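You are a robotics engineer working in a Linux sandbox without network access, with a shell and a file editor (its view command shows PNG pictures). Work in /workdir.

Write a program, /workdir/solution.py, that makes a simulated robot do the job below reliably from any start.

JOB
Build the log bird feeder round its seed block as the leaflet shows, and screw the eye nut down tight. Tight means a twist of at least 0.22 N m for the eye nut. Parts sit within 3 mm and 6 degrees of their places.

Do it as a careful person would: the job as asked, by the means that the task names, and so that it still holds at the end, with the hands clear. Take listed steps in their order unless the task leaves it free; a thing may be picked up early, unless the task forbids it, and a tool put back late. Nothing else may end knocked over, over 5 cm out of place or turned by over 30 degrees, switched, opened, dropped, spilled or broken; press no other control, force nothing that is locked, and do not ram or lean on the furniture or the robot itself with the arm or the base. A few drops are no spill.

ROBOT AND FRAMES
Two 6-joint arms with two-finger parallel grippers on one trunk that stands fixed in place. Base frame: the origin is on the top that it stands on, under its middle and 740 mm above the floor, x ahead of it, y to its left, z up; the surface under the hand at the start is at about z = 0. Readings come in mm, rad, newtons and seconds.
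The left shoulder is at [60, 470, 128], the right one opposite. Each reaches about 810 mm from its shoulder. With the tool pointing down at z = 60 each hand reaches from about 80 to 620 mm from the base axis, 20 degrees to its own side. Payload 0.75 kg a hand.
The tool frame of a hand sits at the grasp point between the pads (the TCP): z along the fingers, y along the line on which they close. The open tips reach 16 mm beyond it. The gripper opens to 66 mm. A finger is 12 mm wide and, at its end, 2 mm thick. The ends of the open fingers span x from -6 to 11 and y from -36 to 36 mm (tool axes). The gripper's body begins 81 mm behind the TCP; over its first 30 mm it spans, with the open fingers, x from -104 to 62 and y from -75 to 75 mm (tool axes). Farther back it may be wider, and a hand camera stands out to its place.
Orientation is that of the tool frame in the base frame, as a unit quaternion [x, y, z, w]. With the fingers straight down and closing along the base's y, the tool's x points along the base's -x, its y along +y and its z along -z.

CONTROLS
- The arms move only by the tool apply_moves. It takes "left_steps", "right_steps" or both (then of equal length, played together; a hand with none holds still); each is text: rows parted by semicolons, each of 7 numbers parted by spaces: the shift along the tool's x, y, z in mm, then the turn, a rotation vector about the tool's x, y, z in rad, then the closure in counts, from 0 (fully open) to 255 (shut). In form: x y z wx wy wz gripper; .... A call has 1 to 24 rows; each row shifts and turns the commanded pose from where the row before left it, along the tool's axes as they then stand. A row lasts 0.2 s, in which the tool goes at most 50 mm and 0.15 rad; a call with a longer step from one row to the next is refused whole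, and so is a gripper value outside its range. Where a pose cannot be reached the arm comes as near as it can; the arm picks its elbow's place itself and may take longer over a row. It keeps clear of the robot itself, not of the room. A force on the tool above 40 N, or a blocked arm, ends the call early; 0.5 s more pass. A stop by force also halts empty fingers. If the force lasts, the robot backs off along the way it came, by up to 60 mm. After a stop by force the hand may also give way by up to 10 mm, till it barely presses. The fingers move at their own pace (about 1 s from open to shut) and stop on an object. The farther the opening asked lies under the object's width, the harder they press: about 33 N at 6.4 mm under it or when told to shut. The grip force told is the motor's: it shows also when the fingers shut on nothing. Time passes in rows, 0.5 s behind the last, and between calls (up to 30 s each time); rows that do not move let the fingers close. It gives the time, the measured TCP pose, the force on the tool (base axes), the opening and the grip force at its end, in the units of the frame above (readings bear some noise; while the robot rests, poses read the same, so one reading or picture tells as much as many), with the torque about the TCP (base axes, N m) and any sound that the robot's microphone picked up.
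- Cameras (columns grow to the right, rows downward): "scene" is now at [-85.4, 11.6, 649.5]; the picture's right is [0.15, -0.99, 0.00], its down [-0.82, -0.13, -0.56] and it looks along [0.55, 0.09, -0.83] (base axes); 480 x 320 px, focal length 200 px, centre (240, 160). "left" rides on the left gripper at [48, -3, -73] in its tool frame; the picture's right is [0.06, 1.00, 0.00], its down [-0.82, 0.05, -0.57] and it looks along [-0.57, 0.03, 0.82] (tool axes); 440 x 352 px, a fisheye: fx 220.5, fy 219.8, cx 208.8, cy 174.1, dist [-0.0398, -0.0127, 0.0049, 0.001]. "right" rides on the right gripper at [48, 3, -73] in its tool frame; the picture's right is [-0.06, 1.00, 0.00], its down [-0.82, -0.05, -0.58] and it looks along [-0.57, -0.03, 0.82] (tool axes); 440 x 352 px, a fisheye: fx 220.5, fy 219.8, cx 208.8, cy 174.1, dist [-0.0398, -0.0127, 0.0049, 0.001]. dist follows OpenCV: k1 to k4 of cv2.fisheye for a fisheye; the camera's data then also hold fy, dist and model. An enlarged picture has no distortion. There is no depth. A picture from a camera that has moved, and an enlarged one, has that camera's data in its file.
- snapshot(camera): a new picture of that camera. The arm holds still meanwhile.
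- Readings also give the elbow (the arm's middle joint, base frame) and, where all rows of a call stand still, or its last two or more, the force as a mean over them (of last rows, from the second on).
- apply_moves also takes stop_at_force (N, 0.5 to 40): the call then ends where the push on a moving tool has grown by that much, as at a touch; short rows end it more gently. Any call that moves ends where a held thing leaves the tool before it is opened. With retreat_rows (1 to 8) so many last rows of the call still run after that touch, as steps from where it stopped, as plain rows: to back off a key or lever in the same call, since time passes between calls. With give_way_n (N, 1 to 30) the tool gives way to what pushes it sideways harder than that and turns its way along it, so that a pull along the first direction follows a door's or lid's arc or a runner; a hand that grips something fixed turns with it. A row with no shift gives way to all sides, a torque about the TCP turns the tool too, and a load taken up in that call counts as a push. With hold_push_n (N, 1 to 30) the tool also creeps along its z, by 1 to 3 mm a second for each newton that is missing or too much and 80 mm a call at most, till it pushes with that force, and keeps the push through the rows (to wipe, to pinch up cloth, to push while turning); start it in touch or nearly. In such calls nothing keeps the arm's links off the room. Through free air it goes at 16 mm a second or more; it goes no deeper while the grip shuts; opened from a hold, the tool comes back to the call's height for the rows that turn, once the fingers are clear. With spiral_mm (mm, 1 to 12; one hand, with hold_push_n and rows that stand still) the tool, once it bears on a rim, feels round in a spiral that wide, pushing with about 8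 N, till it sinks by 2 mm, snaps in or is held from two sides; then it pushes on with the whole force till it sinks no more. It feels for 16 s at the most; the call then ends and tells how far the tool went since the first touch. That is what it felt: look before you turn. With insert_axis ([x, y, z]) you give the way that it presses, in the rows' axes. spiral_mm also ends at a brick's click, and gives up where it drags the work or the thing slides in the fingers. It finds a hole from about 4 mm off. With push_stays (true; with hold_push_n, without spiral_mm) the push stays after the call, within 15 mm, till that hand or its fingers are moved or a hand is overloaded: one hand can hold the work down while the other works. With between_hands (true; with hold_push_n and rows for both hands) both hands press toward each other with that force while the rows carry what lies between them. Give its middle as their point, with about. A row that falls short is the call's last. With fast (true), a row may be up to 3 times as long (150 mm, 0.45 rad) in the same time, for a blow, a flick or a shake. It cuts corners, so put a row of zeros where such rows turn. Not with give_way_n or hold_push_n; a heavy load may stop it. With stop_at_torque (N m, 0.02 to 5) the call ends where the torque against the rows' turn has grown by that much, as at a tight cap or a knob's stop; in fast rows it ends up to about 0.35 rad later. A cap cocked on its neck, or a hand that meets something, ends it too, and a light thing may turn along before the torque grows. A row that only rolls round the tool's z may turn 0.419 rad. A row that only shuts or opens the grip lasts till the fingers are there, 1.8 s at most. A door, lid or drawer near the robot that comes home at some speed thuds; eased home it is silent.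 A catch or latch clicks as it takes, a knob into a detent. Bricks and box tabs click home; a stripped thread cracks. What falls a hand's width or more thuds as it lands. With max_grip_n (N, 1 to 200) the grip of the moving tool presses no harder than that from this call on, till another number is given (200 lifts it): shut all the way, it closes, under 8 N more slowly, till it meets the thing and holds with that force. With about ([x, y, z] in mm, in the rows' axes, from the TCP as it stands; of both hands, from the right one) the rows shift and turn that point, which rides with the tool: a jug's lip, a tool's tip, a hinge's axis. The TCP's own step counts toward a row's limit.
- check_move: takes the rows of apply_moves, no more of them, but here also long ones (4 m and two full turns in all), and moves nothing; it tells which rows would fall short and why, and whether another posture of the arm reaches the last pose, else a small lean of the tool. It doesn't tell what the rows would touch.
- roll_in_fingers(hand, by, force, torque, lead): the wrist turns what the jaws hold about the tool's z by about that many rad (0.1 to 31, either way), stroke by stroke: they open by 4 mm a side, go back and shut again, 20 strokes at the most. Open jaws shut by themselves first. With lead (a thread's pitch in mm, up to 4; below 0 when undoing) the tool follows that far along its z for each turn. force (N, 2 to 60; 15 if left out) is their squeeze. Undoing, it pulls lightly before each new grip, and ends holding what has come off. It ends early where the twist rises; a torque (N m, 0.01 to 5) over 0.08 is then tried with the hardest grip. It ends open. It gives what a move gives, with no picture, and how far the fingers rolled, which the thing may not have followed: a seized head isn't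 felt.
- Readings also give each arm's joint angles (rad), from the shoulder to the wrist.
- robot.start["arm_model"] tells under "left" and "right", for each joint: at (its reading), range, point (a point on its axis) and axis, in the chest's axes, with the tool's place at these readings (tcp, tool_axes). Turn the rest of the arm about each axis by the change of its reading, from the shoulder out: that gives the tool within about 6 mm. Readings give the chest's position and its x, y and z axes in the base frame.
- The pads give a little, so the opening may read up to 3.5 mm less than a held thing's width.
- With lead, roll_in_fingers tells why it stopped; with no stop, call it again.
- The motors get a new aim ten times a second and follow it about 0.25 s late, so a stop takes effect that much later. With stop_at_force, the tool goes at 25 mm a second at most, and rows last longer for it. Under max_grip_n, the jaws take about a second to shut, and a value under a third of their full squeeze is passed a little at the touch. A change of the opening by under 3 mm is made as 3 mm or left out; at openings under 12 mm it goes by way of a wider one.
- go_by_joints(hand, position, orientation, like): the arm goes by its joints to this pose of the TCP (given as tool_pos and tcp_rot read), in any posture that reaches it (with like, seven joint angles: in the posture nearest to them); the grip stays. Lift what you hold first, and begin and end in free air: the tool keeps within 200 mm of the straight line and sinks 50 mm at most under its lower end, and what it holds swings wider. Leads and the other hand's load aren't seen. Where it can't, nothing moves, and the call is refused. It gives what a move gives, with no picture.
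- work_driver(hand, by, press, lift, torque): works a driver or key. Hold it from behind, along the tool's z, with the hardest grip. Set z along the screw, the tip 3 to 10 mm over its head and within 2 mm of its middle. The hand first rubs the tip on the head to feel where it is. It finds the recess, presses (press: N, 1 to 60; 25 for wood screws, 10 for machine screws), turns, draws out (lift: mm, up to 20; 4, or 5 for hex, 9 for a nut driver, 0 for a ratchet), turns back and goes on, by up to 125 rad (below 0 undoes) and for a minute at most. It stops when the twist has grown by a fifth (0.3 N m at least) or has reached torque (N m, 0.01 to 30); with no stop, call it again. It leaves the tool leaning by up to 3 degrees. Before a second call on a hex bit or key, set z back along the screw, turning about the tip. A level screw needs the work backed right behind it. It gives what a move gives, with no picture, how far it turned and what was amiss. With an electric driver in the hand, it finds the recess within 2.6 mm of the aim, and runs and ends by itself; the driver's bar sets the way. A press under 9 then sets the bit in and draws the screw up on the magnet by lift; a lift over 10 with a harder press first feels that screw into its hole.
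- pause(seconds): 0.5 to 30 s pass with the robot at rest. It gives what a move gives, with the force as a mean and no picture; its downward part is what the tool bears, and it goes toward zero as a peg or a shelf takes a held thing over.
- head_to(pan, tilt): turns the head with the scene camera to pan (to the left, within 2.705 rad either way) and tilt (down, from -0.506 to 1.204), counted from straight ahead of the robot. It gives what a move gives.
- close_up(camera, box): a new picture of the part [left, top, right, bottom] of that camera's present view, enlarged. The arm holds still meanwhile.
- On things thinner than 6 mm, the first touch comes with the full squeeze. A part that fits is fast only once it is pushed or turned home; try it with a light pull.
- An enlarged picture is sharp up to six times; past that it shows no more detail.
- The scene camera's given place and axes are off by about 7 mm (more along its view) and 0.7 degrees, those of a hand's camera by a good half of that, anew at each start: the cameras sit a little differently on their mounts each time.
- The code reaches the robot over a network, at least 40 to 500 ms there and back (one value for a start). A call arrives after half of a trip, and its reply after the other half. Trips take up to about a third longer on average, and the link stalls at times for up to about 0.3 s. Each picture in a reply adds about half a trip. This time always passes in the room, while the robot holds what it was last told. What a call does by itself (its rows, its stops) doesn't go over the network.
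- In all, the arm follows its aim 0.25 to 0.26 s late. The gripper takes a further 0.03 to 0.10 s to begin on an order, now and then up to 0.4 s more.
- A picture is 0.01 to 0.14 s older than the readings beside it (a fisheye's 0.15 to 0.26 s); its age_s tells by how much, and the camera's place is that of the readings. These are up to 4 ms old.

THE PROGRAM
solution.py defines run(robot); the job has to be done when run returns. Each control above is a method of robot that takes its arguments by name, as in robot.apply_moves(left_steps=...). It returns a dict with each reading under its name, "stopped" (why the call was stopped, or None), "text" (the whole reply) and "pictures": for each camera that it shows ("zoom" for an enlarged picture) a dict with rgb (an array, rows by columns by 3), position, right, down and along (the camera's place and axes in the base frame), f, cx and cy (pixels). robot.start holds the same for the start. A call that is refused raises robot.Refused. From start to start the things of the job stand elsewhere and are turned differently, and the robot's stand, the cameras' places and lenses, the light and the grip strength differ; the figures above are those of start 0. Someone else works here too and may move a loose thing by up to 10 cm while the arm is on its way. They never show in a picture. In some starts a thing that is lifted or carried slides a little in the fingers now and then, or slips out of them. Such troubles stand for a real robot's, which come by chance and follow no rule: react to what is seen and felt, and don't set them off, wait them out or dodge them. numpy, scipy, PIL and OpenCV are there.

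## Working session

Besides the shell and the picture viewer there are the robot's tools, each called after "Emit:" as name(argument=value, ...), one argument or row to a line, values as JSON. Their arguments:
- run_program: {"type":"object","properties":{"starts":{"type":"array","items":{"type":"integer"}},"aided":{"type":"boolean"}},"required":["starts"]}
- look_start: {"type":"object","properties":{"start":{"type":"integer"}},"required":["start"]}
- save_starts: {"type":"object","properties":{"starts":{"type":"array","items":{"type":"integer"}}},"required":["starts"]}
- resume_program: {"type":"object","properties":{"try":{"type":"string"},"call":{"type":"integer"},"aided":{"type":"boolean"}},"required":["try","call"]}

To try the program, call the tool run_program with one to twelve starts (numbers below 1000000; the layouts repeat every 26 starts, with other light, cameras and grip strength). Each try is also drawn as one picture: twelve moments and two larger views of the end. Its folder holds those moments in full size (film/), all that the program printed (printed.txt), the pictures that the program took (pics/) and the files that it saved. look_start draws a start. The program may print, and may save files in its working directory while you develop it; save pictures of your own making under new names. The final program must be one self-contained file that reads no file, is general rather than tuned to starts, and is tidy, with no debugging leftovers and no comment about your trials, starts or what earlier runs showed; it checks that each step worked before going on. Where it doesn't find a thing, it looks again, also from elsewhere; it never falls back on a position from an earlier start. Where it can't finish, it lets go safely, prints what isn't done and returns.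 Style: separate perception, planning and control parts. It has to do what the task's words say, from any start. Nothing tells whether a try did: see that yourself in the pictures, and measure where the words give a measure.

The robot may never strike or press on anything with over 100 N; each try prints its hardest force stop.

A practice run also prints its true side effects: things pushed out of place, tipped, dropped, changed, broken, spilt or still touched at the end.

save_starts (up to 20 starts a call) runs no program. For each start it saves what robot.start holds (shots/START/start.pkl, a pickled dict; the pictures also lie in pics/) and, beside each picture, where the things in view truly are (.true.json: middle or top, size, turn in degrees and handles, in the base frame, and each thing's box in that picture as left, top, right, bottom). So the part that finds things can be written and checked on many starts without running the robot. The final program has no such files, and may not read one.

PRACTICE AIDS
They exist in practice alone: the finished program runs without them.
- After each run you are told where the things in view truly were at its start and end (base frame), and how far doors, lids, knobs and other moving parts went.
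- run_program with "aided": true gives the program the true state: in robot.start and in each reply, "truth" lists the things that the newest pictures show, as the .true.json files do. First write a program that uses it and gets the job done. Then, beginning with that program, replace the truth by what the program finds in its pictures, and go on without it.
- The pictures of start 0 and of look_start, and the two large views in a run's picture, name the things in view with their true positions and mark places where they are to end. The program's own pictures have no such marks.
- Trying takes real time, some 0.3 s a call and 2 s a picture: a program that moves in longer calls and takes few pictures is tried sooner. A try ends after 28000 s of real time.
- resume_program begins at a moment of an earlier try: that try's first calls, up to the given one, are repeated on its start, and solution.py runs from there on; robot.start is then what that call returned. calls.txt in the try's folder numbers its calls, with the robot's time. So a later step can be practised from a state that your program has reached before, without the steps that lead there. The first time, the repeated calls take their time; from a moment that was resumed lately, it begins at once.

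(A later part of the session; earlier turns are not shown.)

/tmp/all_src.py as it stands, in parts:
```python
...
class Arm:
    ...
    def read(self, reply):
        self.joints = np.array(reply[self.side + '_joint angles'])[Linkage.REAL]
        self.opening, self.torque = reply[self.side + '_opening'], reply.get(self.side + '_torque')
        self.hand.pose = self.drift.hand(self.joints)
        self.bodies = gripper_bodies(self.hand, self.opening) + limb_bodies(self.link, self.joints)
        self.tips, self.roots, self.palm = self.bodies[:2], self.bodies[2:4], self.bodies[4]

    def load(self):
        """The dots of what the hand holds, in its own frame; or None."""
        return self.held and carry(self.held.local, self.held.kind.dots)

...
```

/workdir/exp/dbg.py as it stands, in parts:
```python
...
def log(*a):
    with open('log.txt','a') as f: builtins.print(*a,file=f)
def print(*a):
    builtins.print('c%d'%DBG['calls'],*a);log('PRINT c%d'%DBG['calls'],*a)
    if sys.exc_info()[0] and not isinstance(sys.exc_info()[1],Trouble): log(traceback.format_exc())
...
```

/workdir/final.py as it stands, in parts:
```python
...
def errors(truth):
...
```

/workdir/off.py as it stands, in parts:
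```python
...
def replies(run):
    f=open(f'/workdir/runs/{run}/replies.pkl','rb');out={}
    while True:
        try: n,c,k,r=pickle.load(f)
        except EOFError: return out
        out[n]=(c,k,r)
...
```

```bash
cd /workdir && for s in 125 128 140; do echo == $s; grep -E "misfit lay|judged (log|gable|roof)" runs/046_start$s/log.txt | sed 's/  */ /g; s/ SEAT//; s/misfit //; s/judged //' | cut -c1-110 | paste - - | cut -c1-190; done; cat exp/dbg.py | head -150
```

```text
== 125
 lay [[2.3, -0.5, -0.9], [1.8, -0.5, -1.1]]	 log True 0.88 0.34 [ 0.9 -0.1 0.2 -0.5 0.2 -0.3] Terr [-0.1 0.4 0. ] yaw 1 tilt 0/0
 lay [[2.0, 1.6, 1.3], [1.2, 1.6, 0.1]]	 log True 0.84 0.33 [ 0.6 0.6 0.1 -0.2 -0. -0.4] Terr [0. 0.4 0. ] yaw 0 tilt 0/0
 lay [[1.7, -0.1, -0.1], [1.7, -0.1, -0.9]]	 log True 0.71 0.19 [ 0.2 0.1 -0. 0.5 -0.8 -0.2] Terr [-0.4 0. -0. ] yaw -1 tilt 0/0
 lay [[0.6, -0.8, -0.1], [0.6, -0.8, -0.4]]	 log True 0.59 0.31 [-0.4 -0.8 -0.8 -1.4 -0.2 -0. ] Terr [0.4 1. 0. ] yaw 0 tilt 180/180
 lay [[-0.4, 0.2, -0.1], [0.1, 0.2, 0.3]]	 log True 0.84 0.26 [-0.4 -0.4 0.5 -0.3 -1.2 -0.4] Terr [ 1. -0.4 0. ] yaw -0 tilt 0/0
 lay [[0.6, 1.6, -0.1], [1.0, 1.6, 0.9]]	 log True 0.80 0.42 [-0.1 1.1 0.2 -0.3 -0.1 -0.3] Terr [ 0. -1.6 -0. ] yaw 0 tilt 0/0
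 lay [[0.4, 0.5, -0.4], [0.4, 0.1, 0.3]]	 log True 0.69 0.28 [ 0.2 0.7 0.2 -1.3 -0.2 -0.3] Terr [ 0.4 -1. 0. ] yaw 0 tilt 180/180
 lay [[-0.7, -0.3, 0.1], [-0.7, 0.1, 0.7]]	 log True 0.86 0.83 [-0.9 -2. 0.7 0.5 0.3 -0. ] Terr [0.6 2. 0. ] yaw -1 tilt 0/0
 log True 0.80 0.69 [-0.9 -1.6 -0. 0. -0. 0. ] Terr [0.6 2. 0. ] yaw -1 tilt 0/0	 log True 0.60 0.26 [-0.3 -0.3 -0.5 -1.2 0.3 0.3] Terr [0.4 1. 0. ] yaw -1 tilt 180/180
 lay [[1.0, -0.8, -0.5], [1.2, -0.7, -0.8]]	 log True 0.56 0.26 [ 0.7 0.1 -0.1 -0. 0.3 0.2] Terr [-1. 0.6 -0. ] yaw 0 tilt 180/0
 lay [[-0.3, -1.0, -1.4], [-0.4, -1.0, -1.3]]	 log True 0.82 0.36 [-0.1 -1. 0.4 0.9 0.9 -0.7] Terr [0. 0.4 0. ] yaw 1 tilt 0/0
 lay [[0.4, 0.3, 0.7], [0.4, -0.2, 0.1]]	 gable True 0.77 0.39 [-0.5 -0.6 1. 0.5 0.5 0.8] Terr [-0.4 0. 0.5] yaw 0 tilt 0/0
 lay [[-0.4, 1.0, 6.4], [-0.4, 1.6, 7.2]]	 lay [[-0.4, 1.8, 6.5], [-0.4, 2.4, 7.5]]
 lay [[2.9, 2.7, 5.8], [2.9, 2.7, 6.4]]	 lay [[-1.0, 0.7, 2.9], [-1.0, 0.4, 4.3]]
 lay [[-1.7, 2.5, 3.0], [-1.7, 2.6, 3.1]]	 gable True 0.81 0.63 [-0.8 1.5 0.6 0.4 0.3 -0.1] Terr [ 1.5 -3. 0.5] yaw -1 tilt 0/0
 gable True 0.64 0.69 [ 0.4 1.1 -1.1 -3.4 -0.4 -0.3] Terr [ 1.5 -3. 0.5] yaw -1 tilt 0/0	 roof True 0.79 0.50 [-0.6 -1.2 0.3 0.8 -0.2 0.7] Terr [ 0. -1. 1.] yaw -1 tilt 1/0
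== 128
 lay [[-0.6, 0.0, -0.9], [-0.3, 0.0, -0.8]]	 log True 0.83 0.29 [-0.1 -0.6 -0.3 -0.3 1.4 -0. ] Terr [-0. 1.4 -0. ] yaw -0 tilt 0/0
 lay [[1.8, 1.0, 1.3], [1.3, 1.0, 0.4]]	 log True 0.87 0.39 [ 1.1 0.1 0.4 -0.3 -0.7 -0.4] Terr [ 0.1 -0.4 0. ] yaw 1 tilt 0/0
 lay [[-1.0, -0.9, -0.6], [-1.0, -1.9, -0.5]]	 log True 0.70 0.15 [-0.2 -0.2 -0.2 -0.7 -0.1 -0.2] Terr [ 0.4 -0. 0. ] yaw 0 tilt 180/180
 lay [[1.1, -0.2, -0.2], [1.1, 0.4, 0.7]]	 log True 0.80 0.32 [ 0.7 0.5 -0.7 1.4 -0.5 0. ] Terr [-1.4 0. -0. ] yaw -1 tilt 0/0
 lay [[0.7, 1.2, 1.5], [0.1, 1.2, 0.7]]	 log True 0.86 0.32 [-0.3 0.3 0.8 -0.3 -1. -0.8] Terr [ 0. -0.6 -0. ] yaw 0 tilt 0/0
 lay [[-0.2, -1.3, 1.3], [0.5, -1.3, 1.6]]	 lay [[-0.1, -0.6, -0.0], [1.0, -0.6, 0.4]]
 log True 0.83 0.38 [ 0.4 -1. 0.2 -0.5 0.7 -0.4] Terr [1. 0.6 0. ] yaw 1 tilt 0/0	 lay [[-0.0, 0.4, -0.2], [-0.0, 1.0, -0.5]]
 log True 0.66 0.37 [ 0.3 0. -0.7 -1.7 -0.4 -0.7] Terr [-0.6 -0. -0. ] yaw 1 tilt 180/180	 lay [[-0.1, -1.0, -1.0], [-0.1, -1.4, -1.4]]
 log True 0.79 0.52 [-0.3 -0.5 -1.3 -0.4 -0.6 -0.2] Terr [0.6 1. 0. ] yaw -0 tilt 0/0	 lay [[0.7, -0.1, 1.3], [1.1, -0.1, 2.3]]
 lay [[0.3, -0.6, 0.1], [0.6, -0.6, 0.8]]	 log True 0.78 0.45 [-0.6 -1.1 0.7 -0.4 0.5 -0.5] Terr [1. 0.6 0. ] yaw 1 tilt 0/0
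 lay [[-2.1, 1.9, 3.9], [-1.7, 2.0, 3.0]]	 lay [[-0.1, -0.0, 3.4], [0.1, -0.0, 2.7]]
 lay [[0.4, -2.7, 2.8], [-0.1, -2.8, 2.0]]	 lay [[0.7, 3.0, 2.5], [0.4, 3.0, 1.6]]
 lay [[-1.0, -0.2, 1.2], [-1.1, -0.2, 1.0]]	 log False 0.68 0.96 [-2.6 0.2 0.4 1. -1.7 -0.4] Terr [ 1. -1.6 -1. ] yaw 0 tilt 0/13
 log False 0.61 1.03 [-1.7 2.2 1. 0. -0.5 -0.9] Terr [ 1. -1.6 -1. ] yaw 0 tilt 0/13	 log True 0.78 0.64 [-1.5 0.7 -0.6 -0.6 0.3 -1.1] Terr [ 1. -1.6 -1. ] yaw -0 tilt 0/13
 lay [[2.9, 0.9, 3.1], [2.9, 0.5, 4.8]]	 lay [[1.1, 0.3, 3.3], [1.1, 0.2, 4.8]]
 lay [[4.1, -1.1, 4.4], [4.1, -2.1, 5.8]]	 lay [[-0.8, 0.4, 2.7], [-0.8, -0.2, 4.5]]
 lay [[2.6, -1.3, 2.3], [2.6, -2.1, 3.7]]	 gable False 0.77 1.47 [ 0.2 -3.5 3.7 -0.7 2.2 -0.1] Terr [-3.6 5.9 -1.5] yaw -2 tilt 0/2
 gable False 0.72 0.96 [ 1.9 -1.7 2.4 -1.2 2. 0.9] Terr [-3.6 5.9 -1.5] yaw -2 tilt 0/2	 gable False 0.68 0.99 [ 1.7 -2.1 2.1 -1.2 1.8 1.2] Terr [-3.6 5.9 -1.5] yaw -2 tilt 0/2
 gable False 0.82 1.29 [ 1.9 -2.9 2.2 -1.5 1.7 1.5] Terr [-3.6 6. -1.5] yaw -2 tilt 0/2	 lay [[-0.8, 1.1, 6.7], [-0.8, 0.8, 7.3]]
 lay [[1.6, -0.2, 6.1], [1.5, -1.1, 7.7]]	 lay [[5.7, 0.3, 5.2], [5.7, 0.1, 6.6]]
 lay [[-0.6, -0.9, 5.0], [-0.6, -1.0, 6.4]]	 lay [[1.8, -1.1, 3.8], [1.8, -1.7, 5.5]]
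 gable False 0.79 1.07 [ 1. -0.5 2.7 -0.8 -0.2 0.4] Terr [-0.4 0.1 0.5] yaw 2 tilt 0/0	 gable True 0.89 0.25 [ 0.2 0.3 0.6 -0. 0.6 -0.5] Terr [-0.4 0. 0.5] yaw 2 tilt 0/0
 roof True 0.86 0.59 [ 1.3 -1. 0.9 2. 0.3 -1.6] Terr [-2. 0. -1.] yaw 2 tilt 0/2	
== 140
 lay [[0.1, 0.0, -0.2], [0.1, 0.2, 0.6]]	 log True 0.79 0.14 [-0.1 0.3 -0.1 0.1 0.6 0.2] Terr [ 0.4 0. -0. ] yaw 0 tilt 0/0
 lay [[-0.7, 0.5, -0.8], [-0.7, -0.4, -0.3]]	 log True 0.81 0.36 [ 0.7 0.6 -0.3 0.2 0. -0.4] Terr [ 0.6 -0. 0. ] yaw 0 tilt 180/180
 lay [[0.6, 0.5, -0.0], [0.3, 0.5, -0.6]]	 log True 0.83 0.25 [-0.3 -0.6 0.3 -0.2 0.8 -0.3] Terr [1. 0.4 0. ] yaw 1 tilt 0/0
 lay [[1.5, 0.8, 0.6], [1.2, 0.8, 0.2]]	 log True 0.74 0.51 [ 1.1 -0.8 0.1 -1.5 0.1 -0.4] Terr [ 0. -1.4 -0. ] yaw 1 tilt 0/0
 lay [[-0.1, 0.1, -0.6], [-0.1, -0.7, -0.1]]	 log True 0.74 0.16 [ 0.2 0.4 -0.1 0.2 0.6 -0.3] Terr [ 0.6 -0. 0. ] yaw 1 tilt 180/180
 lay [[-0.2, -1.6, 2.3], [-0.2, -2.1, 1.8]]	 lay [[0.2, 0.4, 0.9], [0.2, -0.5, 0.3]]
 log True 0.64 0.38 [ 0.5 -0.4 0.2 1.2 1.2 0.8] Terr [-0.6 0. -0. ] yaw -1 tilt 0/0	 lay [[0.3, 0.1, -0.4], [0.1, 0.1, -0.7]]
 log True 0.82 0.26 [-0.5 -0.5 0.3 0.1 0.2 -0.1] Terr [-0. -0.6 0. ] yaw 0 tilt 0/0	 lay [[-1.0, -1.7, 2.6], [-1.3, -1.7, 2.0]]
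 lay [[1.2, 0.0, 0.9], [0.3, 0.0, -0.0]]	 log True 0.82 0.29 [-0.5 -0.5 0.7 0.3 0.6 -0.3] Terr [1. 0.6 0. ] yaw 0 tilt 0/0
 lay [[-0.6, 0.8, -0.9], [-0.6, 1.6, -1.3]]	 log True 0.66 0.67 [ 1.4 1.2 0. 0.5 0.9 -0.5] Terr [ 2.6 -2. 0. ] yaw -0 tilt 180/180
 lay [[-0.3, -0.4, 0.1], [-0.3, 0.1, 0.2]]	 log True 0.83 0.42 [-0.1 0.9 -0.5 2. -0.1 0.4] Terr [0.4 0. 0. ] yaw -1 tilt 0/0
 lay [[-0.6, 0.9, 0.2], [-0.3, 0.9, 1.0]]	 gable True 0.80 0.49 [-0.5 1.2 -0.4 0.3 0.2 -0.1] Terr [ 2. -1.5 0.5] yaw -1 tilt 0/0
 lay [[-0.0, -0.1, -0.8], [0.4, -0.1, -0.1]]	 gable True 0.79 0.37 [-0.5 -0.9 0.6 0.7 -0.3 0.3] Terr [1. 0.6 0.5] yaw -1 tilt 0/0
 roof False 0.86 2.16 [-5.8 0.6 2. -0.8 -3. -0.2] Terr [-0. -0. 1.] yaw -1 tilt 0/0	 roof True 0.86 0.40 [ 0.4 -0.1 0.2 0.6 0.7 1.8] Terr [-0. -0. 1.] yaw -1 tilt 0/0
import pickle,time,traceback,io,zlib,base64,sys,builtins
np.set_printoptions(precision=1,suppress=True,linewidth=250)
DBG=dict(rec='',n=0,calls=0,t=0,t0=time.time(),truth={},job=None,floor=None)
def log(*a):
    with open('log.txt','a') as f: builtins.print(*a,file=f)
def print(*a):
    builtins.print('c%d'%DBG['calls'],*a);log('PRINT c%d'%DBG['calls'],*a)
    if sys.exc_info()[0] and not isinstance(sys.exc_info()[1],Trouble): log(traceback.format_exc())
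def P6(p): return np.r_[p[:3,3],Rotation.from_matrix(p[:3,:3]).as_euler('ZYX',degrees=True)]
def D6(a,b): return offset(a,b)*[1,1,1,57.3,57.3,57.3]
def overlay(view,bodies,blockers=(),S=2):
    im=cv2.resize(view.rgb[:,:,::-1].clip(0,255).astype(np.uint8),None,fx=S,fy=S,interpolation=cv2.INTER_CUBIC)
    tr=Trace(view,list(bodies),[*bodies,*[b for b in blockers if b not in bodies]])
    if len(tr.local):
        tr.scan(3);e,m=tr.match(tr.points(),1.2)
        for p,a,s,mm in zip(tr.pixels,tr.across,tr.span,m):
            t=a[::-1]*(1,-1)*s*0.25
            cv2.line(im,tuple((((p-t+.5)*S-.5)*16).astype(int)),tuple((((p+t+.5)*S-.5)*16).astype(int)),(255,255,0) if mm>0.4 else (255,0,255),1,cv2.LINE_AA,4)
    return im
TNAME={'floor':'feeder floor','log':'notched log','gable':'gable','seed block':'seed block','roof':'feeder roof','collar':'copper collar','eye nut':'eye nut'}
def true_of(part):
    """my error against the truth, both relative to the floor"""
    w=DBG['job'].world;f=DBG['floor']
    if f is None or part.kind.name not in TNAME: return ''
    yaw=heading(w.floor.pose[:3,0]);ty=yaw+wrapped(f['yaw']-yaw,90)
    into=w.floor.pose@inverse(shift(*f['centre'][:2])@turn(Z,ty))
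    T=[(np.linalg.norm(carry(into,t['centre'])-part.middle),k,t) for k,t in enumerate(DBG['truth']) if t['name']==TNAME[part.kind.name]]
    if not T: return 'T none'
    t=min(T)[2];my=heading(part.pose[:3,0])+(90 if part.kind is ROOF else 0)
    return 'Terr %s yaw %.0f tilt %.0f/%s'%(part.middle-carry(into,t['centre']),wrapped(my-yaw-t['yaw']+ty,180),tilt_of(part.pose[:3,2]),t.get('tilt'))
def wrap(cls,name,before=None,after=None):
    old=getattr(cls,name)
    def new(self,*a,**k):
        if before: before(self,*a,**k)
        r=old(self,*a,**k)
        if after: after(r,self,*a,**k)
        return r
    setattr(cls,name,new)
_look=Eyes.look
def look(self,arm,target=None,**k):
    DBG['n']+=1;n=DBG['n'];_run=Fit.run;last=[]
    open('look_%03d.bin'%n,'wb').write(freeze(DBG['job'],(arm,target,k)))
    def run(f,s):
        _run(f,s)
        if not last:
            seen=list(dict.fromkeys(p for _,B,_ in f.sights for p in B));f.txt='share %.2f/%d'%f.support(*seen)
            f.txt+=''.join(' %.2f/%d'%f.support(p) for p in (target,arm.held) if p in seen)
            f.views=[(v,B,bl) for v,B,bl in f.sights if B]
        last.append(f);return f
    Fit.run=run;before=arm.drift.hand(arm.joints);held=arm.held and arm.held.local;fl=self.world.floor.pose;tp=target and target.pose;DBG['rec']=''
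    try: return _look(self,arm,target,**k)
    finally:
        Fit.run=_run;f=last[0] if last else None
        for i,(v,B,bl) in enumerate(f.views if f else ()):
            cv2.imwrite(f'L{n:03d}_{i}.jpg',overlay(v,B+(arm.tips if v.parent is arm.camera else []),bl,1.5),[cv2.IMWRITE_JPEG_QUALITY,85])
        log(f"  L{n} c{DBG['calls']} {arm.side[0]}",f and f.txt,'hand',D6(arm.hand.pose,before),*(['held',D6(arm.held.local,held)] if held is not None else []),
            *(['tgt',D6(target.pose,tp)] if target else []),'fl',D6(self.world.floor.pose,fl)[[0,1,5]],true_of(target or arm.held) if target or arm.held else '',DBG['rec'])
Eyes.look=look
_slide=best_slide
def best_slide(view,bodies,*a):
    r=_slide(view,bodies,*a);DBG['rec']=DBG.get('rec','')+' slide %.2f'%r[1]+(str(D6(r[0],bodies[0].pose)) if r[1]>0.05 else '');return r
_bestfit=best_fit
def best_fit(s,part,starts,*b):
    p=part.pose;r=_bestfit(s,part,starts,*b);DBG['rec']+=' BEST %s %.2f'%(D6(part.pose,p),r[0]);return r
_call=Rig.call
def call(self,c,**k):
    r=_call(self,c,**k);DBG['calls']+=1;DBG['t']=r.get('t',DBG['t']);DBG['last']=r
    if r.get('pictures') and 'truth' in r and (c=='snapshot' or not DBG['truth']): DBG['truth']=r['truth']
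    for t in r.get('truth',()) if c in('snapshot','close_up') else ():
        if t['name']=='feeder floor': DBG['floor']=t
    with open('replies.pkl','ab') as f: pickle.dump((DBG['calls'],c,k,{a:b for a,b in r.items() if a!='pictures' and (a!='truth' or c in('snapshot','close_up'))}),f)
    if r['stopped'] or any(w in r['text'].lower() for w in ('sound','short','thud','click','crack')): log('  !!',DBG['calls'],c,r['stopped'],'|',' / '.join(l for l in r['text'].split('\n') if not l.startswith(('left','right','t:','chest','head p','stopped','truth')))[:300])
    return r
Rig.call=call
wrap(Arm,'squeeze',after=lambda r,s,f:log('  grip',s.side,s.opening,DBG['last'][s.side+'_finger_force']))
def show(w):
    log(' | '.join(p.kind.name[-4:]+'?'*(not p.sure)+str(P6(p.pose).round(0).astype(int).tolist()).replace(', ',',') for p in w.parts if p.parent is None))
_pano=Eyes._panorama
def pano(self): DBG['pano']=_pano(self);return DBG['pano']
Eyes._panorama=pano
def surveyed(r,s):
    show(s.world);v=DBG['pano'];cv2.imwrite('S%04d.jpg'%DBG['calls'],overlay(v,[p for p in s.world.parts],s.blockers(v),1),[cv2.IMWRITE_JPEG_QUALITY,85])
def presurvey(s): log('survey c',DBG['calls']);open('survey_%04d.bin'%DBG['calls'],'wb').write(freeze(DBG['job'],None))
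wrap(Eyes,'first_survey',after=surveyed);wrap(Eyes,'survey',presurvey,surveyed)
def preexplore(s,arm,kind,place): log('explore',kind.name,place,arm.side,P6(arm.hand.pose));open('explore_%04d.bin'%DBG['calls'],'wb').write(freeze(DBG['job'],(arm,kind,place)))
wrap(Eyes,'explore',preexplore,lambda r,s,arm,kind,place:log('  ->',[(P6(p.pose),p.sure) for p in s.world.loose(kind) if np.linalg.norm(p.middle-place)<100 or kind.count==1]))
wrap(Eyes,'judge',after=lambda r,s,arm,p:log('    judged',p.kind.name,p.sure,'%.2f %.2f'%r[:2],D6(r[2],p.local),true_seat(p)))
def true_seat(p): return 'SEAT '+true_of(p)
wrap(Hands,'take',lambda s,g:log('take',g.part.kind.name,'cost %.1f'%g.cost,g.arm.side,P6(g.part.pose),P6(g.part.pose@g.tool),'w',g.width))
wrap(Hands,'hand_over',lambda s,a,p,g:log('hand-over',P6(p),'cost %.1f'%g.cost,'w',g.width))
wrap(Hands,'put_down',lambda s,a,p:log('put down',P6(p)))
wrap(Hands,'perch',lambda s,c:log('perch',P6(c.pose)))
wrap(Hands,'watch',after=lambda r,s,*a:log('watch',r and P6(r.camera.pose)))
wrap(Hands,'sight_rod',after=lambda r,s,*a:log('  sighted',[(p.kind.name,P6(p.local)) for p in s.world.feeder() if p.kind in (ROOF,COLLAR)]))
_dip=Arm.dip
def dip(s,d):
    p=s.hand.position;_dip(s,d);log('    dip %.1f moved'%d,s.hand.position-p)
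Arm.dip=dip
wrap(Job,'make_room',lambda s,p:log('make room',p.kind.name))
wrap(Hands,'misfit',after=lambda r,s,*a:log('    misfit',sys._getframe(2).f_code.co_name,np.round(r,1).tolist()))
wrap(Job,'check',lambda s,p:log('check',p.kind.name))
TW=[]
wrap(TwistGauge,'twist',after=lambda r,*a:TW.append(round(float(r),2)))
def stroked(r,s,nut): log('stroke',TW,'z %.1f'%nut.local[2,3],'floor',P6(s.world.floor.pose)[[0,1,3]],[(t['centre'],t['yaw']) for t in DBG['truth'] if t['name'] in('eye nut','feeder floor')]);TW.clear()
wrap(Hands,'stroke',after=stroked)
def _names():
    d={}
    for k,v in list(globals().items()):
        if isinstance(v,(type,Kind,Shape)) and getattr(v,'__module__',__name__)==__name__: d[k]=v
        if isinstance(v,Kind): d[k+'.shape']=v.shape
    for s in (-1,1): d[f'TIPS{s}']=TIPS[s];d[f'ROOTS{s}']=ROOTS[s]
    return d
def freeze(J,extra):
    ids={id(v):k for k,v in _names().items()};ids[id(J.rig.robot)]='robot'
    for b in [*J.world.parts,*J.rig.bodies(),J.world.room]:
        if b and b.stamp is not None: ids[id(b.stamp)]='none'
    for a in ('rgb','smooth','colour'):
        if getattr(J.eyes.wide,a,None) is not None: ids[id(getattr(J.eyes.wide,a))]='none'
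    class P(pickle.Pickler):
        def persistent_id(s,o): return ids.get(id(o))
    f=io.BytesIO();P(f).dump((J,extra,{k:DBG[k] for k in ('n','calls','t','floor')}));return zlib.compress(f.getvalue(),1)
def restore(robot,blob=None):
    names=_names();names['robot']=robot;names['none']=None
    class U(pickle.Unpickler):
        def persistent_load(s,k): return names[k]
    J,extra,d=U(io.BytesIO(zlib.decompress(blob or base64.b64decode(CHECKPOINT)))).load();DBG.update(d);DBG['job']=J
    if not hasattr(J.world,'room'): J.world.room=surroundings(J.world.table)
    for a in J.rig.arms: a.drift.__dict__.setdefault('misses',0)
    return J,extra
def checkpoint(J):
    if J.world.floor: open('cp_%d.bin'%DBG['calls'],'wb').write(freeze(J,None))
    log('CP',DBG['calls'],'stage',J.stage(),'try',J.tries[J.stage()],'t',round(DBG['t']),'real',round(time.time()-DBG['t0']))
    if DBG.get('stop') and DBG['stop'](J): raise SystemExit
wrap(Job,'advance',checkpoint)
def run(robot):
    if 'CHECKPOINT' in globals(): job=restore(robot)[0];job.tries[job.stage()]-=1
    else: job=Job(robot)
    DBG['job']=job
    try: job.work()
    except SystemExit: pass
    except Exception: log(traceback.format_exc());builtins.print(traceback.format_exc()[-600:])
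    try: job.finish()
    except Exception: log(traceback.format_exc());builtins.print(traceback.format_exc()[-600:])
    print('t',round(DBG['t']),'real',round(time.time()-DBG['t0']))
```

```bash
cd /workdir && awk '/^CP .* stage 4 /{p=1} /^CP .* stage 3 /{p=0} p' runs/046_start125/log.txt | sed 's/  */ /g; s/\[ /[/g; s/\. / /g; s/-0 /0 /g' | cut -c1-250
```

```text
CP 502 stage 4 try 1 t 848 real 1180
take gable cost 1.9 left [471.1 157.5 26.2 -0.2 0.1 -0.2] [442.1 157.7 54.6 -0.1 -11.9 179.8] w 12.0
 L93 c508 l share 0.68/2233 0.94/766 hand [-0.2 0.6 0 0 -0.2 0.1] tgt [-0.5 0.3 0.1 0.1 -0.3 0 ] fl [-1 0.1 0.5] Terr [-0.3 0.4 -1.3] yaw 0 tilt 0/0 slide 0.00
 L94 c510 l share 0.67/2459 0.93/735 hand [0.2 -0.3 0.3 0 -0.1 0 ] tgt [0.2 0.2 0.4 0.1 -0.2 0 ] fl [0 0.3 0 ] Terr [-0.1 0.3 -0.9] yaw 0 tilt 0/0 slide 0.00
 grip left 11.2 20.2
 L95 c516 l share 0.54/3071 0.73/715 hand [-1 -0.5 -0.7 0.4 0 0 ] held [0.6 -0.7 -0.3 -0.3 0 -0.3] fl [-0.5 0.1 0.1] Terr [-0.4 0 -0.5] yaw -1 tilt 0/0 BEST [0 0 0 0 0 0.] 0.73 slide 0.02
 L96 c518 l share 0.56/2942 0.71/720 hand [-0.1 -0.4 -0.1 0.1 -0.1 0 ] held [0 0 0.1 0 0 0 ] fl [-0.1 0.1 -0.3] Terr [-0.5 -0.4 -0.1] yaw 0 tilt 0/0 BEST [0 0 0 0 0 -0.] 0.72 slide 0.00
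 misfit align [[1.1, -1.9, 8.3], [1.1, -0.7, 8.4]]
 L97 c522 l share 0.58/2970 0.75/714 hand [0.2 -0.2 -0.2 0.1 0 0 ] held [0 0 -0.1 0.1 0 0 ] fl [0 0 -0.1] Terr [-0.5 -0.7 -0.8] yaw 0 tilt 0/0 BEST [0 0 0 0 0 0.] 0.75 slide 0.00
 misfit align [[-0.0, 0.1, 8.7], [-0.0, 0.6, 8.7]]
 misfit lay [[-0.4, 1.0, 6.4], [-0.4, 1.6, 7.2]]
 L98 c527 l share 0.60/2918 0.77/697 hand [0.1 -0.4 0.7 0 0 0 ] held [-0.1 -0.1 0.1 0.4 -0.5 0 ] fl [0.1 0.2 -0.2] Terr [0 -1.1 -0.2] yaw 0 tilt 1/1 BEST [0 0 0 0 0 -0.] 0.76 slide 0.02
 misfit align [[-0.7, -1.0, 8.8], [-0.7, -0.8, 7.8]]
 L99 c531 l share 0.59/2978 0.76/710 hand [0.1 -0.1 0.5 0 0 0 ] held [0 0 0.1 0 0 0 ] fl [0 -0.2 0 ] Terr [0 -1.2 0 ] yaw 0 tilt 0/0 BEST [0 0 0 0 0 0.] 0.76 slide 0.00
 misfit align [[0.6, -0.1, 8.4], [0.6, -0.2, 8.5]]
 misfit lay [[-0.4, 1.8, 6.5], [-0.4, 2.4, 7.5]]
 L100 c536 l share 0.61/2967 0.78/715 hand [0.1 -0.1 0.4 0.1 0 -0.1] held [-0.1 0 0.1 0.1 -0.5 0 ] fl [0.3 0.2 0.3] Terr [-0.5 -2.2 0.5] yaw 0 tilt 0/1 BEST [0 0 0 0 0 -0.] 0.78 slide 0.00
 misfit align [[-0.2, -0.2, 10.5], [-0.2, -0.4, 9.5]]
 L101 c540 l share 0.61/2961 0.77/715 hand [0.1 -0.4 -0.2 0 0.1 0 ] held [0 0 0 0 0 -0.] fl [0.1 0 0 ] Terr [-0.3 -1.5 0.3] yaw 0 tilt 0/0 BEST [0 0 0 0 0 0.] 0.78 slide 0.00
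 misfit align [[-0.8, -0.6, 7.8], [-0.8, -0.5, 7.7]]
 misfit lay [[2.9, 2.7, 5.8], [2.9, 2.7, 6.4]]
 L102 c545 l share 0.55/3002 0.79/710 hand [0 0.1 0.2 0 0 0.1] held [-0.1 0 0 0 -0.4 0 ] fl [-0.4 -0.5 0.1] Terr [0.3 -1.7 1.2] yaw 0 tilt 0/1 BEST [0 0 0 0 0 -0.] 0.79 slide 0.00
 misfit align [[0.7, 0.6, 9.9], [0.7, 0.2, 9.4]]
 misfit lay [[-1.0, 0.7, 2.9], [-1.0, 0.4, 4.3]]
 L103 c550 l share 0.56/2992 0.76/731 hand [0 0.1 -0.2 0 0.1 0 ] held [-0.2 0.1 0 -0.3 -0.9 0 ] fl [0.6 0 0.3] Terr [-0.1 -1.8 0.3] yaw 0 tilt 1/1 BEST [0 0 0 0 0 -0.] 0.76 slide 0.00
 misfit align [[1.1, 0.5, 8.5], [1.2, -0.2, 7.1]]
 L104 c553 l share 0.55/3000 0.76/725 hand [0.3 -0.1 0.1 0 -0.1 0 ] held [-0.1 0 0.1 0.1 -0.1 0 ] fl [-0.2 -0.1 0.2] Terr [0 -2 -0.2] yaw -1 tilt 0/0 BEST [0 0 0 0 0 0.] 0.75 slide 0.02
 misfit align [[0.5, 0.1, 8.4], [0.5, 0.0, 8.2]]
 misfit lay [[-1.7, 2.5, 3.0], [-1.7, 2.6, 3.1]]
 L105 c559 l share 0.57/3415 0.81/735 hand [-0.1 -0.2 0.1 0 0.2 0 ] tgt [-0.9 2.2 0.5 0.4 0.2 0.1] fl [0.2 0.7 0.1] Terr [0.7 -1.6 1.1] yaw -1 tilt 0/0 BEST [0 0 0 0 0 -0.] 0.81 slide 0.00
 judged gable True 0.81 0.63 [-0.8 1.5 0.6 0.4 0.3 -0.1] SEAT Terr [1.5 -3 0.5] yaw -1 tilt 0/0
```

```bash
cd /workdir && awk '/^CP .* stage 6 /{p=1} /^CP .* stage 3 /{p=0} p' runs/046_start128/log.txt | sed 's/  */ /g; s/\[ /[/g; s/\. / /g; s/-0 /0 /g' | cut -c1-250 | head -90
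```

```text
CP 337 stage 6 try 1 t 652 real 887
take log cost 4.4 right [301.5 -181.2 10 79.3 0.9 -3 ] [305 -159.7 21.1 78.5 15.9 176.9] w 22.0
 L69 c340 r share 0.72/893 0.93/451 hand [-1 -0.6 0.3 0.1 0.1 0 ] tgt [-0.2 -0.8 0.9 0.7 -1.4 -0.8] fl [0 0 0.] Terr [-0.2 -1.3 -0.5] yaw 0 tilt 4/32 slide 0.00
 grip right 20.8 19.6
 L70 c348 r share 0.74/2394 0.70/609 hand [0.2 0.2 1.4 -0.1 0.5 0 ] held [-0.2 0.7 -0.5 0 -0.4 0.1] fl [-0.2 -0.3 0 ] Terr [1.2 0 1 ] yaw 0 tilt 0/27 BEST [0 0 0 0 0 0.] 0.70 slide 0.03
 L71 c350 r share 0.72/2421 0.72/610 hand [0.1 -0.1 -0.2 -0.1 0.1 0 ] held [0.3 0.1 -0.3 0.1 0.3 0 ] fl [0.1 0.2 0 ] Terr [0.6 -1 1.9] yaw 0 tilt 1/26 BEST [0 0 0 0 0 -0.] 0.71 slide 0.00
 misfit align [[-0.3, -1.5, 4.3], [-0.5, -1.5, 5.4]]
 L72 c352 r share 0.69/2409 0.65/617 hand [0 0.1 0.2 0 0 0 ] held [-0.3 0 0.2 -0.1 -0.3 0 ] fl [-0.1 -0.1 0 ] Terr [1.6 -0.6 1.1] yaw 0 tilt 0/26 BEST [0 1.4 -0.3 0.1 0 0 ] 0.69 slide 0.00
 misfit align [[0.4, -0.0, 8.2], [0.7, 0.0, 7.9]]
 misfit lay [[-2.1, 1.9, 3.9], [-1.7, 2.0, 3.0]]
 L73 c357 r share 0.71/2406 0.62/616 hand [-0.3 -0.1 0 0.1 0 0.1] held [-0.1 0 -0.5 0 0.4 0 ] fl [0.6 0.1 -0.1] Terr [1 -0.9 1.1] yaw 0 tilt 1/26 BEST [0 1.4 -0.4 0 0.1 0 ] 0.64 slide 0.05
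 misfit align [[-0.1, -0.3, 9.7], [-0.1, -0.3, 10.5]]
 L74 c359 r share 0.71/2410 0.63/619 hand [0 0 0 0 0 0.] held [0 0 -0.1 0.1 0 -0.1] fl [-0.2 0.1 0 ] Terr [1.1 -1 1.6] yaw 0 tilt 0/26 BEST [0 1.4 -0.3 0 0 0 ] 0.68 slide 0.02
 misfit align [[-0.1, -0.4, 7.6], [0.3, -0.4, 7.5]]
 misfit lay [[-0.1, -0.0, 3.4], [0.1, -0.0, 2.7]]
 L75 c364 r share 0.71/2395 0.64/612 hand [-0.3 -0.2 -0.7 0.1 -0.1 0 ] held [0.2 0 -0.9 -0.1 0.4 0 ] fl [1.1 0.6 -0.3] Terr [0.2 -2.5 1.2] yaw 0 tilt 1/26 BEST [0 0.2 -0.1 0.1 0.1 0 ] 0.64 slide 0.00
 misfit align [[-0.2, -1.9, 9.2], [0.3, -1.9, 9.2]]
 L76 c367 r share 0.72/2410 0.64/617 hand [0 -0.2 0 0 -0.1 0 ] held [0 0 0 -0.3 0 0.1] fl [-0.3 0.2 0.1] Terr [-0.1 -2.1 0.4] yaw 0 tilt 0/27 BEST [0 1.1 -0.1 -0.2 0 0 ] 0.66 slide 0.01
 misfit align [[-0.2, 0.5, 7.5], [-0.3, 0.5, 7.3]]
 misfit lay [[0.4, -2.7, 2.8], [-0.1, -2.8, 2.0]]
 L77 c372 r share 0.71/2350 0.68/609 hand [0 -0.1 -0.1 0.1 -0.1 0 ] held [-0.5 0 -0.1 0 0 0 ] fl [0.2 0 -0.2] Terr [-1.4 -2.3 0.2] yaw 1 tilt 0/26 BEST [0 0 0 0 0 0.] 0.67 slide 0.01
 misfit align [[-1.7, 0.3, 9.1], [-0.8, 0.3, 9.1]]
 L78 c378 r share 0.73/2389 0.68/608 hand [-0.1 -0.1 0.2 0 -0.1 0 ] held [0.1 0 0 -0.1 0.1 0 ] fl [-0.1 0 0.1] Terr [-0.5 -2.1 0.1] yaw 1 tilt 0/27 BEST [0 0 0 0 -0.1 0 ] 0.68 slide 0.02
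 misfit align [[-0.2, -0.5, 6.1], [-0.6, -0.5, 6.1]]
 misfit lay [[0.7, 3.0, 2.5], [0.4, 3.0, 1.6]]
 L79 c383 r share 0.71/2447 0.66/611 hand [-0.2 -0.1 -0.4 0.1 -0.1 0 ] held [0.2 0 -0.4 0 0.1 0 ] fl [0.5 -0.1 -0.1] Terr [-1.6 -2.8 0.1] yaw 1 tilt 0/26 BEST [0 0.1 0 0 0.1 0 ] 0.66 slide 0.00
 misfit align [[1.4, -2.3, 6.1], [1.3, -2.3, 6.1]]
 L80 c385 r share 0.73/2413 0.71/609 hand [-0.2 -0.1 0 0 -0.1 0 ] held [-0.2 0 0.3 -0.1 -0.1 0 ] fl [0.1 -0.1 0 ] Terr [-1.4 -2.5 0.2] yaw 0 tilt 0/26 BEST [0 0 0 0 0 -0.] 0.72 slide 0.01
 misfit align [[-0.4, 0.1, 8.3], [-0.3, 0.1, 8.1]]
 misfit lay [[-1.0, -0.2, 1.2], [-1.1, -0.2, 1.0]]
 L81 c391 r share 0.73/2641 0.69/478 hand [0 -0.1 -0.8 0 -0.1 0 ] tgt [-3.1 0.2 0.5 1 -1.6 -0.1] fl [-0.6 0.2 0.4] Terr [-1.6 -1.4 -0.5] yaw 0 tilt 2/13 BEST [0 0 0 0 -0.7 0 ] 0.68 slide 0.01
 judged log False 0.68 0.96 [-2.6 0.2 0.4 1 -1.7 -0.4] SEAT Terr [1 -1.6 -1 ] yaw 0 tilt 0/13
CP 391 stage 5 try 1 t 732 real 1064
check log
 L82 c395 l share 0.60/3634 0.62/431 hand [-0.1 1.1 0 -0.2 0.1 0 ] tgt [-2.2 1.3 1 0.1 -0.5 -0.6] fl [-0.4 -0.5 0.3] Terr [-0.8 0.5 0 ] yaw -1 tilt 1/13 BEST [0 0 -0.1 0 0 0 ] 0.61 slide 0.00
 judged log False 0.61 1.03 [-1.7 2.2 1 0 -0.5 -0.9] SEAT Terr [1 -1.6 -1 ] yaw 0 tilt 0/13
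 L83 c398 l share 0.62/3112 0.78/416 hand [-0.4 -0.1 -0.9 -0.2 0.3 0.1] tgt [-1.4 0.3 -0.6 -0.6 0.2 -0.8] fl [0.2 -0.1 0.3] Terr [-0.5 -0.9 -1.6] yaw -1 tilt 1/13 BEST [0 0 0 0 0 -0.] 0.78 slide 0.00
 judged log True 0.78 0.64 [-1.5 0.7 -0.6 -0.6 0.3 -1.1] SEAT Terr [1 -1.6 -1 ] yaw 0 tilt 0/13
take gable cost 0.7 left [394.9 186.8 26.2 -4.6 0.3 -0.1] [387.2 187.5 56.5 -4.5 -35.7 179.8] w 12.0
 L84 c403 l share 0.67/3139 0.83/812 hand [-0.6 0.1 0.2 0 -0.1 0 ] tgt [-0.1 0.4 0.3 0.1 -0.2 -0.1] fl [0.5 -0.2 -0.1] Terr [-0.6 0.7 0.3] yaw 0 tilt 0/0 slide 0.00
 grip left 11.2 19.9
 L85 c409 l share 0.62/3130 0.84/817 hand [-0.3 0.9 2.7 -0.8 0.3 -0.4] held [-0.3 1 -0.6 0 0.1 0 ] fl [-0.2 -1.1 0.1] Terr [-1 2.5 2.3] yaw 0 tilt 1/0 BEST [0.1 0 -0.1 0 -0.1 0 ] 0.84 slide 0.00
 L86 c411 l share 0.60/3231 0.82/836 hand [0 0.4 0.1 0.1 0 0 ] held [0 0.1 0.1 -0.1 0 -0.1] fl [-0.9 -0.9 0.4] Terr [0.4 2.6 2.8] yaw -1 tilt 0/0 BEST [0 0 0 0 0 0.] 0.82 slide 0.00
 misfit align [[0.8, 0.8, 9.6], [0.9, 0.5, 9.1]]
 misfit lay [[2.9, 0.9, 3.1], [2.9, 0.5, 4.8]]
 L87 c416 l share 0.61/3232 0.80/831 hand [0.1 0.1 0 -0.1 -0.1 -0.1] held [-1 0.2 -1.5 -0.3 -4 -0.3] fl [0.5 0.2 -0.2] Terr [0.1 3.1 2.7] yaw -1 tilt 4/3 BEST [0 0 -0.1 0 0 0 ] 0.79 slide 0.00
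 misfit align [[-1.6, -0.0, 10.3], [-1.8, -0.1, 4.1]]
 L88 c418 l share 0.62/3187 0.81/842 hand [-0.5 0.3 0.1 -0.1 -0.1 -0.1] held [0.1 0 -0.2 0 -0.2 0 ] fl [0.1 0.1 0.2] Terr [-0.2 3.3 2.4] yaw -1 tilt 0/1 BEST [0 0 0 0 0 -0.] 0.81 slide 0.03
 misfit align [[-0.8, 0.5, 8.1], [-0.8, 0.1, 7.6]]
 misfit lay [[1.1, 0.3, 3.3], [1.1, 0.2, 4.8]]
 L89 c423 l share 0.62/3118 0.80/834 hand [-0.3 0.3 -0.3 0 0 0 ] held [-0.7 0.1 -1.3 -0.4 -3.9 -0.1] fl [-0.3 -0.1 -0.1] Terr [-0.2 3.9 2.9] yaw -1 tilt 3/3 BEST [0 0 0 0 0 -0.] 0.78 slide 0.01
 misfit align [[-1.8, -0.1, 12.3], [-2.0, -0.6, 6.5]]
 L90 c429 l share 0.62/2963 0.79/834 hand [-0.1 -0.1 0.5 -0.1 -0.2 -0.1] held [-0.1 0 0 0 0 0 ] fl [-0.3 0.9 -0.1] Terr [-0.4 3 1.4] yaw -2 tilt 1/1 BEST [0 0 0 0 0 -0.] 0.79 slide 0.00
 misfit align [[0.3, -0.2, 7.6], [0.3, 0.1, 8.1]]
 misfit lay [[4.1, -1.1, 4.4], [4.1, -2.1, 5.8]]
 L91 c434 l share 0.62/2997 0.82/819 hand [0 0.4 0.3 -0.1 0 0 ] held [-0.2 -0.1 -0.8 0.2 -1.5 0.2] fl [1.2 -0.8 0 ] Terr [-2 3.3 2.3] yaw -1 tilt 1/1 BEST [0 0 0 0 0 0.] 0.82 slide 0.01
 misfit align [[-2.9, -0.4, 11.9], [-2.9, -0.8, 9.6]]
 L92 c437 l share 0.61/2931 0.81/819 hand [-0.2 0.2 -0.2 0 0 0 ] held [0 0 0 0 0 0.] fl [0.7 -0.5 0.2] Terr [-2.8 4.8 2.1] yaw -1 tilt 0/1 BEST [0 0 0 0 0 -0.] 0.81 slide 0.03
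 misfit align [[-0.1, 1.1, 7.4], [-0.1, 0.9, 7.7]]
 misfit lay [[-0.8, 0.4, 2.7], [-0.8, -0.2, 4.5]]
 L93 c442 l share 0.63/2914 0.80/822 hand [-0.1 0 -0.1 0 0 0 ] held [-0.4 0.2 -1.3 -0.3 -3.4 -0.3] fl [-0.5 0.4 0.3] Terr [-1.4 4 2.4] yaw -2 tilt 3/3 BEST [-0.1 0 0.1 0 0 0 ] 0.79 slide 0.02
 misfit align [[-0.9, -0.8, 11.5], [-1.0, -1.5, 6.2]]
 L94 c444 l share 0.62/2807 0.76/822 hand [-0.2 0.2 -0.3 0.1 -0.1 0 ] held [0 0 0 0 0 0.] fl [0 -0.2 0.2] Terr [-2.3 4.4 2.6] yaw -2 tilt 1/1 BEST [0 0 0 0 0 -0.] 0.76 slide 0.00
 misfit align [[-0.6, 0.7, 7.8], [-0.6, 0.1, 8.3]]
 misfit lay [[2.6, -1.3, 2.3], [2.6, -2.1, 3.7]]
 L95 c450 l share 0.59/3296 0.78/797 hand [-0.5 -0.2 0.6 0 -0.1 0 ] tgt [1.2 -2.2 3.7 -0.8 2.2 -0.4] fl [0.5 1.2 -0.3] Terr [-2.6 2.7 2.2] yaw -2 tilt 2/2 BEST [-0.1 0 0.4 -0.1 0.1 0 ] 0.77 slide 0.00
 judged gable False 0.77 1.47 [0.2 -3.5 3.7 -0.7 2.2 -0.1] SEAT Terr [-3.6 5.9 -1.5] yaw -2 tilt 0/2
CP 450 stage 4 try 1 t 836 real 1248
check gable
 L96 c453 l share 0.57/2623 0.73/387 hand [-0.4 2.5 0.4 -0.8 -0.1 0.4] tgt [2 -4 2.4 -1.3 1.9 0.8] fl [0 -2.4 0 ] Terr [-1 4.8 0.9] yaw -1 tilt 2/2 BEST [0 0 0 0 0 -0.] 0.72 slide 0.00
 judged gable False 0.72 0.96 [1.9 -1.7 2.4 -1.2 2 0.9] SEAT Terr [-3.6 5.9 -1.5] yaw -2 tilt 0/2
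 L97 c456 l share 0.56/2681 0.69/393 hand [-0.4 0.6 0.1 -0.1 -0.1 0 ] tgt [2 -1.4 2.1 -1.3 1.7 1.1] fl [0.1 0.6 -0.1] Terr [-1.3 4.4 0.6] yaw -1 tilt 2/2 BEST [0 0 0 0 -0.1 0 ] 0.68 slide 0.00
 judged gable False 0.68 0.99 [1.7 -2.1 2.1 -1.2 1.8 1.2] SEAT Terr [-3.6 5.9 -1.5] yaw -2 tilt 0/2
 L98 c459 l share 0.57/2458 0.82/394 hand [0.1 -0.8 -0.1 -0.1 -0.1 0.1] tgt [1.8 -2.9 2.2 -1.6 1.7 1.2] fl [-0.4 -0.1 -0.3] Terr [-1 3.6 0.7] yaw -1 tilt 2/2 BEST [0.1 0 0.1 -0.2 0 0.1] 0.82 slide 0.00
 judged gable False 0.82 1.29 [1.9 -2.9 2.2 -1.5 1.7 1.5] SEAT Terr [-3.6 6 -1.5] yaw -2 tilt 0/2
take gable cost 1.1 left [398.6 230.9 26.1 -4.6 0.2 0.2] [389.8 231.5 54.7 -4.8 -47.8 -179.7] w 12.0
 L99 c462 l share 0.73/3037 0.89/788 hand [0.3 0.5 -0.3 0.2 -0.1 0.2] tgt [-0.2 0.1 0.2 -0.1 0.2 -0.1] fl [-0.5 2.1 -0.3] Terr [0.1 1.2 -0.6] yaw -1 tilt 0/0 slide 0.00
 grip left 11.2 19.6
 L100 c469 l share 0.52/2720 0.79/804 hand [-1 1.4 3 -0.5 0.2 -0.2] held [1.9 0.8 0.4 -0.3 0.5 -0.1] fl [-1.7 1.9 -1.6] Terr [0.8 1.2 2.4] yaw 1 tilt 1/0 BEST [0 0 -0.1 0 0 0 ] 0.80 slide 0.00
 L101 c471 l share 0.49/2829 0.76/810 hand [-0.4 1.2 0.1 -0.1 0 -0.1] held [0.1 0.1 -0.1 -0.1 0.1 -0.1] fl [-0.2 1.8 -1.1] Terr [1.2 -0.7 2 ] yaw 1 tilt 0/1 BEST [0 0 0 0 0 0.] 0.76 slide 0.00
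 misfit align [[0.5, -1.7, 5.7], [0.5, 0.4, 5.4]]
 L102 c477 l share 0.52/2802 0.79/805 hand [-0.1 0.7 0.3 -0.1 0 0 ] held [0 0 0 0 0.1 0 ] fl [-0.6 0.4 -1 ] Terr [1.4 -0.3 2.4] yaw 3 tilt 0/1 BEST [0 0 0 0 0 0.] 0.79 slide 0.00
 misfit align [[0.7, -0.3, 7.1], [0.8, 1.5, 6.6]]
 L103 c479 l share 0.54/2802 0.81/805 hand [-0.1 0.6 0.2 0 0 0 ] held [0 0 0 0 0 -0.] fl [-0.3 0.4 -0.7] Terr [2.7 0.3 3.3] yaw 4 tilt 0/1 BEST [0 0 0 0 0 0.] 0.80 slide 0.00
 misfit align [[0.1, -0.1, 7.9], [0.1, 1.0, 7.7]]
 misfit lay [[-0.8, 1.1, 6.7], [-0.8, 0.8, 7.3]]
 L104 c484 l share 0.54/2786 0.78/799 hand [-0.3 0.3 0.2 -0.1 0 -0.1] held [-0.4 0 -0.6 0 -1.7 0 ] fl [0.2 0.5 -0.2] Terr [2.5 -0.5 2.9] yaw 3 tilt 1/1 BEST [0 0 0 0 0 -0.] 0.79 slide 0.00
 misfit align [[-0.7, -0.6, 10.6], [-0.7, -0.1, 8.1]]
 L105 c486 l share 0.54/2753 0.78/799 hand [-0.4 0.3 0.3 0.1 0.1 -0.1] held [0 0 0 0 0 0.1] fl [0.6 1 -0.4] Terr [2.4 -1.3 3.5] yaw 4 tilt 0/1 BEST [0 0 0 0 0 0.] 0.78 slide 0.00
 misfit align [[-0.3, -1.3, 8.2], [-0.3, -0.7, 7.8]]
```

```bash
cd /workdir && cat > t62.py <<'EOF'
"""worst seat error: mean over the nut phase, and at the end; retries in lay"""
from final import *
import glob,os
for run in sys.argv[1:]:
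    L=open(f'/workdir/runs/{run}/log.txt').read().split('\n')
    n0=next((int(l.split()[1]) for l in L if l.startswith('CP') and l.split()[3]=='0'),None)
    if n0 is None: continue
    f=open(f'/workdir/runs/{run}/replies.pkl','rb');H={};T={}
    while True:
        try: n,c,k,r=pickle.load(f)
        except EOFError: break
        if 'truth' in r and n>=n0:
            for key,v in errors(r['truth']).items(): H.setdefault(key,[]).append(v[0]);T[key]=v[1]
    if len(H)<14: continue
    mid={k:np.mean(v[:max(len(v)-20,1)],axis=0) for k,v in H.items()};end={k:np.mean(v[-12:],axis=0) for k,v in H.items()}
    w=lambda D:max(D,key=lambda k:np.linalg.norm(D[k]))
    lays=sum('misfit lay' in l for l in L)
    print(run[1:3],'%3s'%run[9:],'lays',lays,'| layers',*['%.1f'%max(np.linalg.norm(mid[k]) for k in mid if k[0]==i) for i in range(10) if any(k[0]==i for k in mid)],'| end',w(end),'%.1f'%np.linalg.norm(end[w(end)]),end[w(end)].round(1),'tilt',max(min(t or 0,180-(t or 0)) for t in T.values()))
EOF
python3 t62.py $(cd runs; ls -d 04[2456]_start*)
```

```text
42 101 lays 15 | layers 1.5 1.4 1.8 2.8 2.1 1.7 1.2 2.2 1.2 | end (3, 0) 2.4 [-2.2 -1.   0. ] tilt 0
42  80 lays 13 | layers 1.6 1.0 1.7 1.1 0.8 1.0 0.8 1.4 0.9 | end (2, 1) 1.8 [ 1.4 -1.1  0. ] tilt 0
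42  85 lays 14 | layers 1.5 1.0 1.9 2.6 3.3 4.0 3.9 1.8 0.5 | end (6, 1) 4.1 [-0.2 -4.1 -0.5] tilt 0
42  89 lays 13 | layers 0.7 1.0 1.2 1.9 1.1 1.5 1.4 1.7 0.1 | end (7, 0) 2.0 [-0.4  1.6 -1. ] tilt 0
42  95 lays 12 | layers 1.6 1.1 2.0 2.7 2.0 2.7 2.3 1.4 0.4 | end (5, 0) 2.8 [-2.6 -0.5 -1. ] tilt 0
44 104 lays 12 | layers 0.6 0.9 1.5 2.0 1.9 1.5 1.3 1.6 0.8 | end (3, 0) 2.0 [-2.  -0.1  0. ] tilt 0
44 107 lays 16 | layers 1.9 0.9 1.8 2.1 1.9 1.8 1.3 1.8 0.9 | end (0, 0) 1.7 [-1.3  1.1  0.5] tilt 0
44 108 lays 14 | layers 1.9 0.8 0.8 0.9 0.8 0.6 0.8 1.3 0.8 | end (0, 0) 1.7 [0.8 1.5 0.5] tilt 0
44 110 lays 16 | layers 1.5 0.7 1.5 2.0 1.5 1.3 1.6 1.1 0.6 | end (0, 0) 2.0 [ 1.3 -1.4  0.5] tilt 0
44  86 lays 15 | layers 1.7 0.8 1.2 1.5 2.0 1.4 1.2 1.4 0.5 | end (4, 1) 2.8 [ 2.8 -0.1  0. ] tilt 0
44  87 lays 12 | layers 1.8 0.9 0.9 1.1 1.7 1.1 1.9 1.3 0.5 | end (0, 0) 2.2 [1.4 1.6 0.5] tilt 0
44  91 lays 13 | layers 1.5 1.4 0.6 1.6 1.4 2.1 1.7 1.4 1.1 | end (5, 1) 2.1 [0.5 2.  0. ] tilt 0
45 116 lays 13 | layers 1.1 1.0 1.6 0.8 1.1 0.8 1.1 1.1 1.0 | end (4, 1) 1.4 [-1.4  0.2 -0.3] tilt 0
45 118 lays 13 | layers 1.0 0.9 1.4 2.1 1.5 1.7 1.5 1.8 0.3 | end (3, 0) 2.1 [-2.   0.4  0. ] tilt 0
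45 119 lays 13 | layers 1.2 1.0 1.1 1.1 0.9 0.6 0.7 1.1 0.3 | end (6, 1) 2.3 [ 2.3  0.  -0.5] tilt 0
45 120 lays 12 | layers 2.1 0.6 1.2 1.8 1.7 1.6 0.7 1.3 1.0 | end (0, 0) 2.1 [-1.8 -0.8  0.5] tilt 0
45 122 lays 17 | layers 2.0 0.9 1.5 2.2 1.7 1.2 0.9 1.6 0.8 | end (3, 0) 2.0 [-1.9  0.5  0. ] tilt 0
46 125 lays 16 | layers 0.7 0.5 0.6 1.0 1.0 1.7 1.8 1.2 0.2 | end (6, 0) 2.7 [-0.3 -2.7 -0.5] tilt 0
46 126 lays 19 | layers 1.6 0.8 1.3 1.1 1.8 0.8 2.2 1.4 0.6 | end (0, 0) 2.0 [ 1.7 -0.9  0.5] tilt 0
46 128 lays 26 | layers 0.8 0.5 0.9 1.7 1.8 1.6 3.4 1.1 1.5 | end (6, 1) 3.1 [ 3.1  0.  -0.2] tilt 5
46 129 lays 18 | layers 2.0 0.9 1.5 1.3 0.9 0.9 1.7 1.3 1.0 | end (0, 0) 2.0 [ 1.1 -1.6  0.5] tilt 0
46 140 lays 14 | layers 2.0 0.3 0.9 1.0 1.7 2.4 3.1 2.1 0.9 | end (6, 0) 3.1 [ 1.9  2.4 -0.5] tilt 0
46 143 lays 18 | layers 0.7 0.4 0.8 1.0 1.8 1.7 1.9 1.4 0.4 | end (6, 0) 2.8 [-1.2  2.4 -0.5] tilt 0
46 149 lays 16 | layers 2.0 0.6 1.0 1.6 0.9 1.9 1.9 1.3 0.9 | end (0, 0) 2.3 [1.  2.  0.5] tilt 0
```

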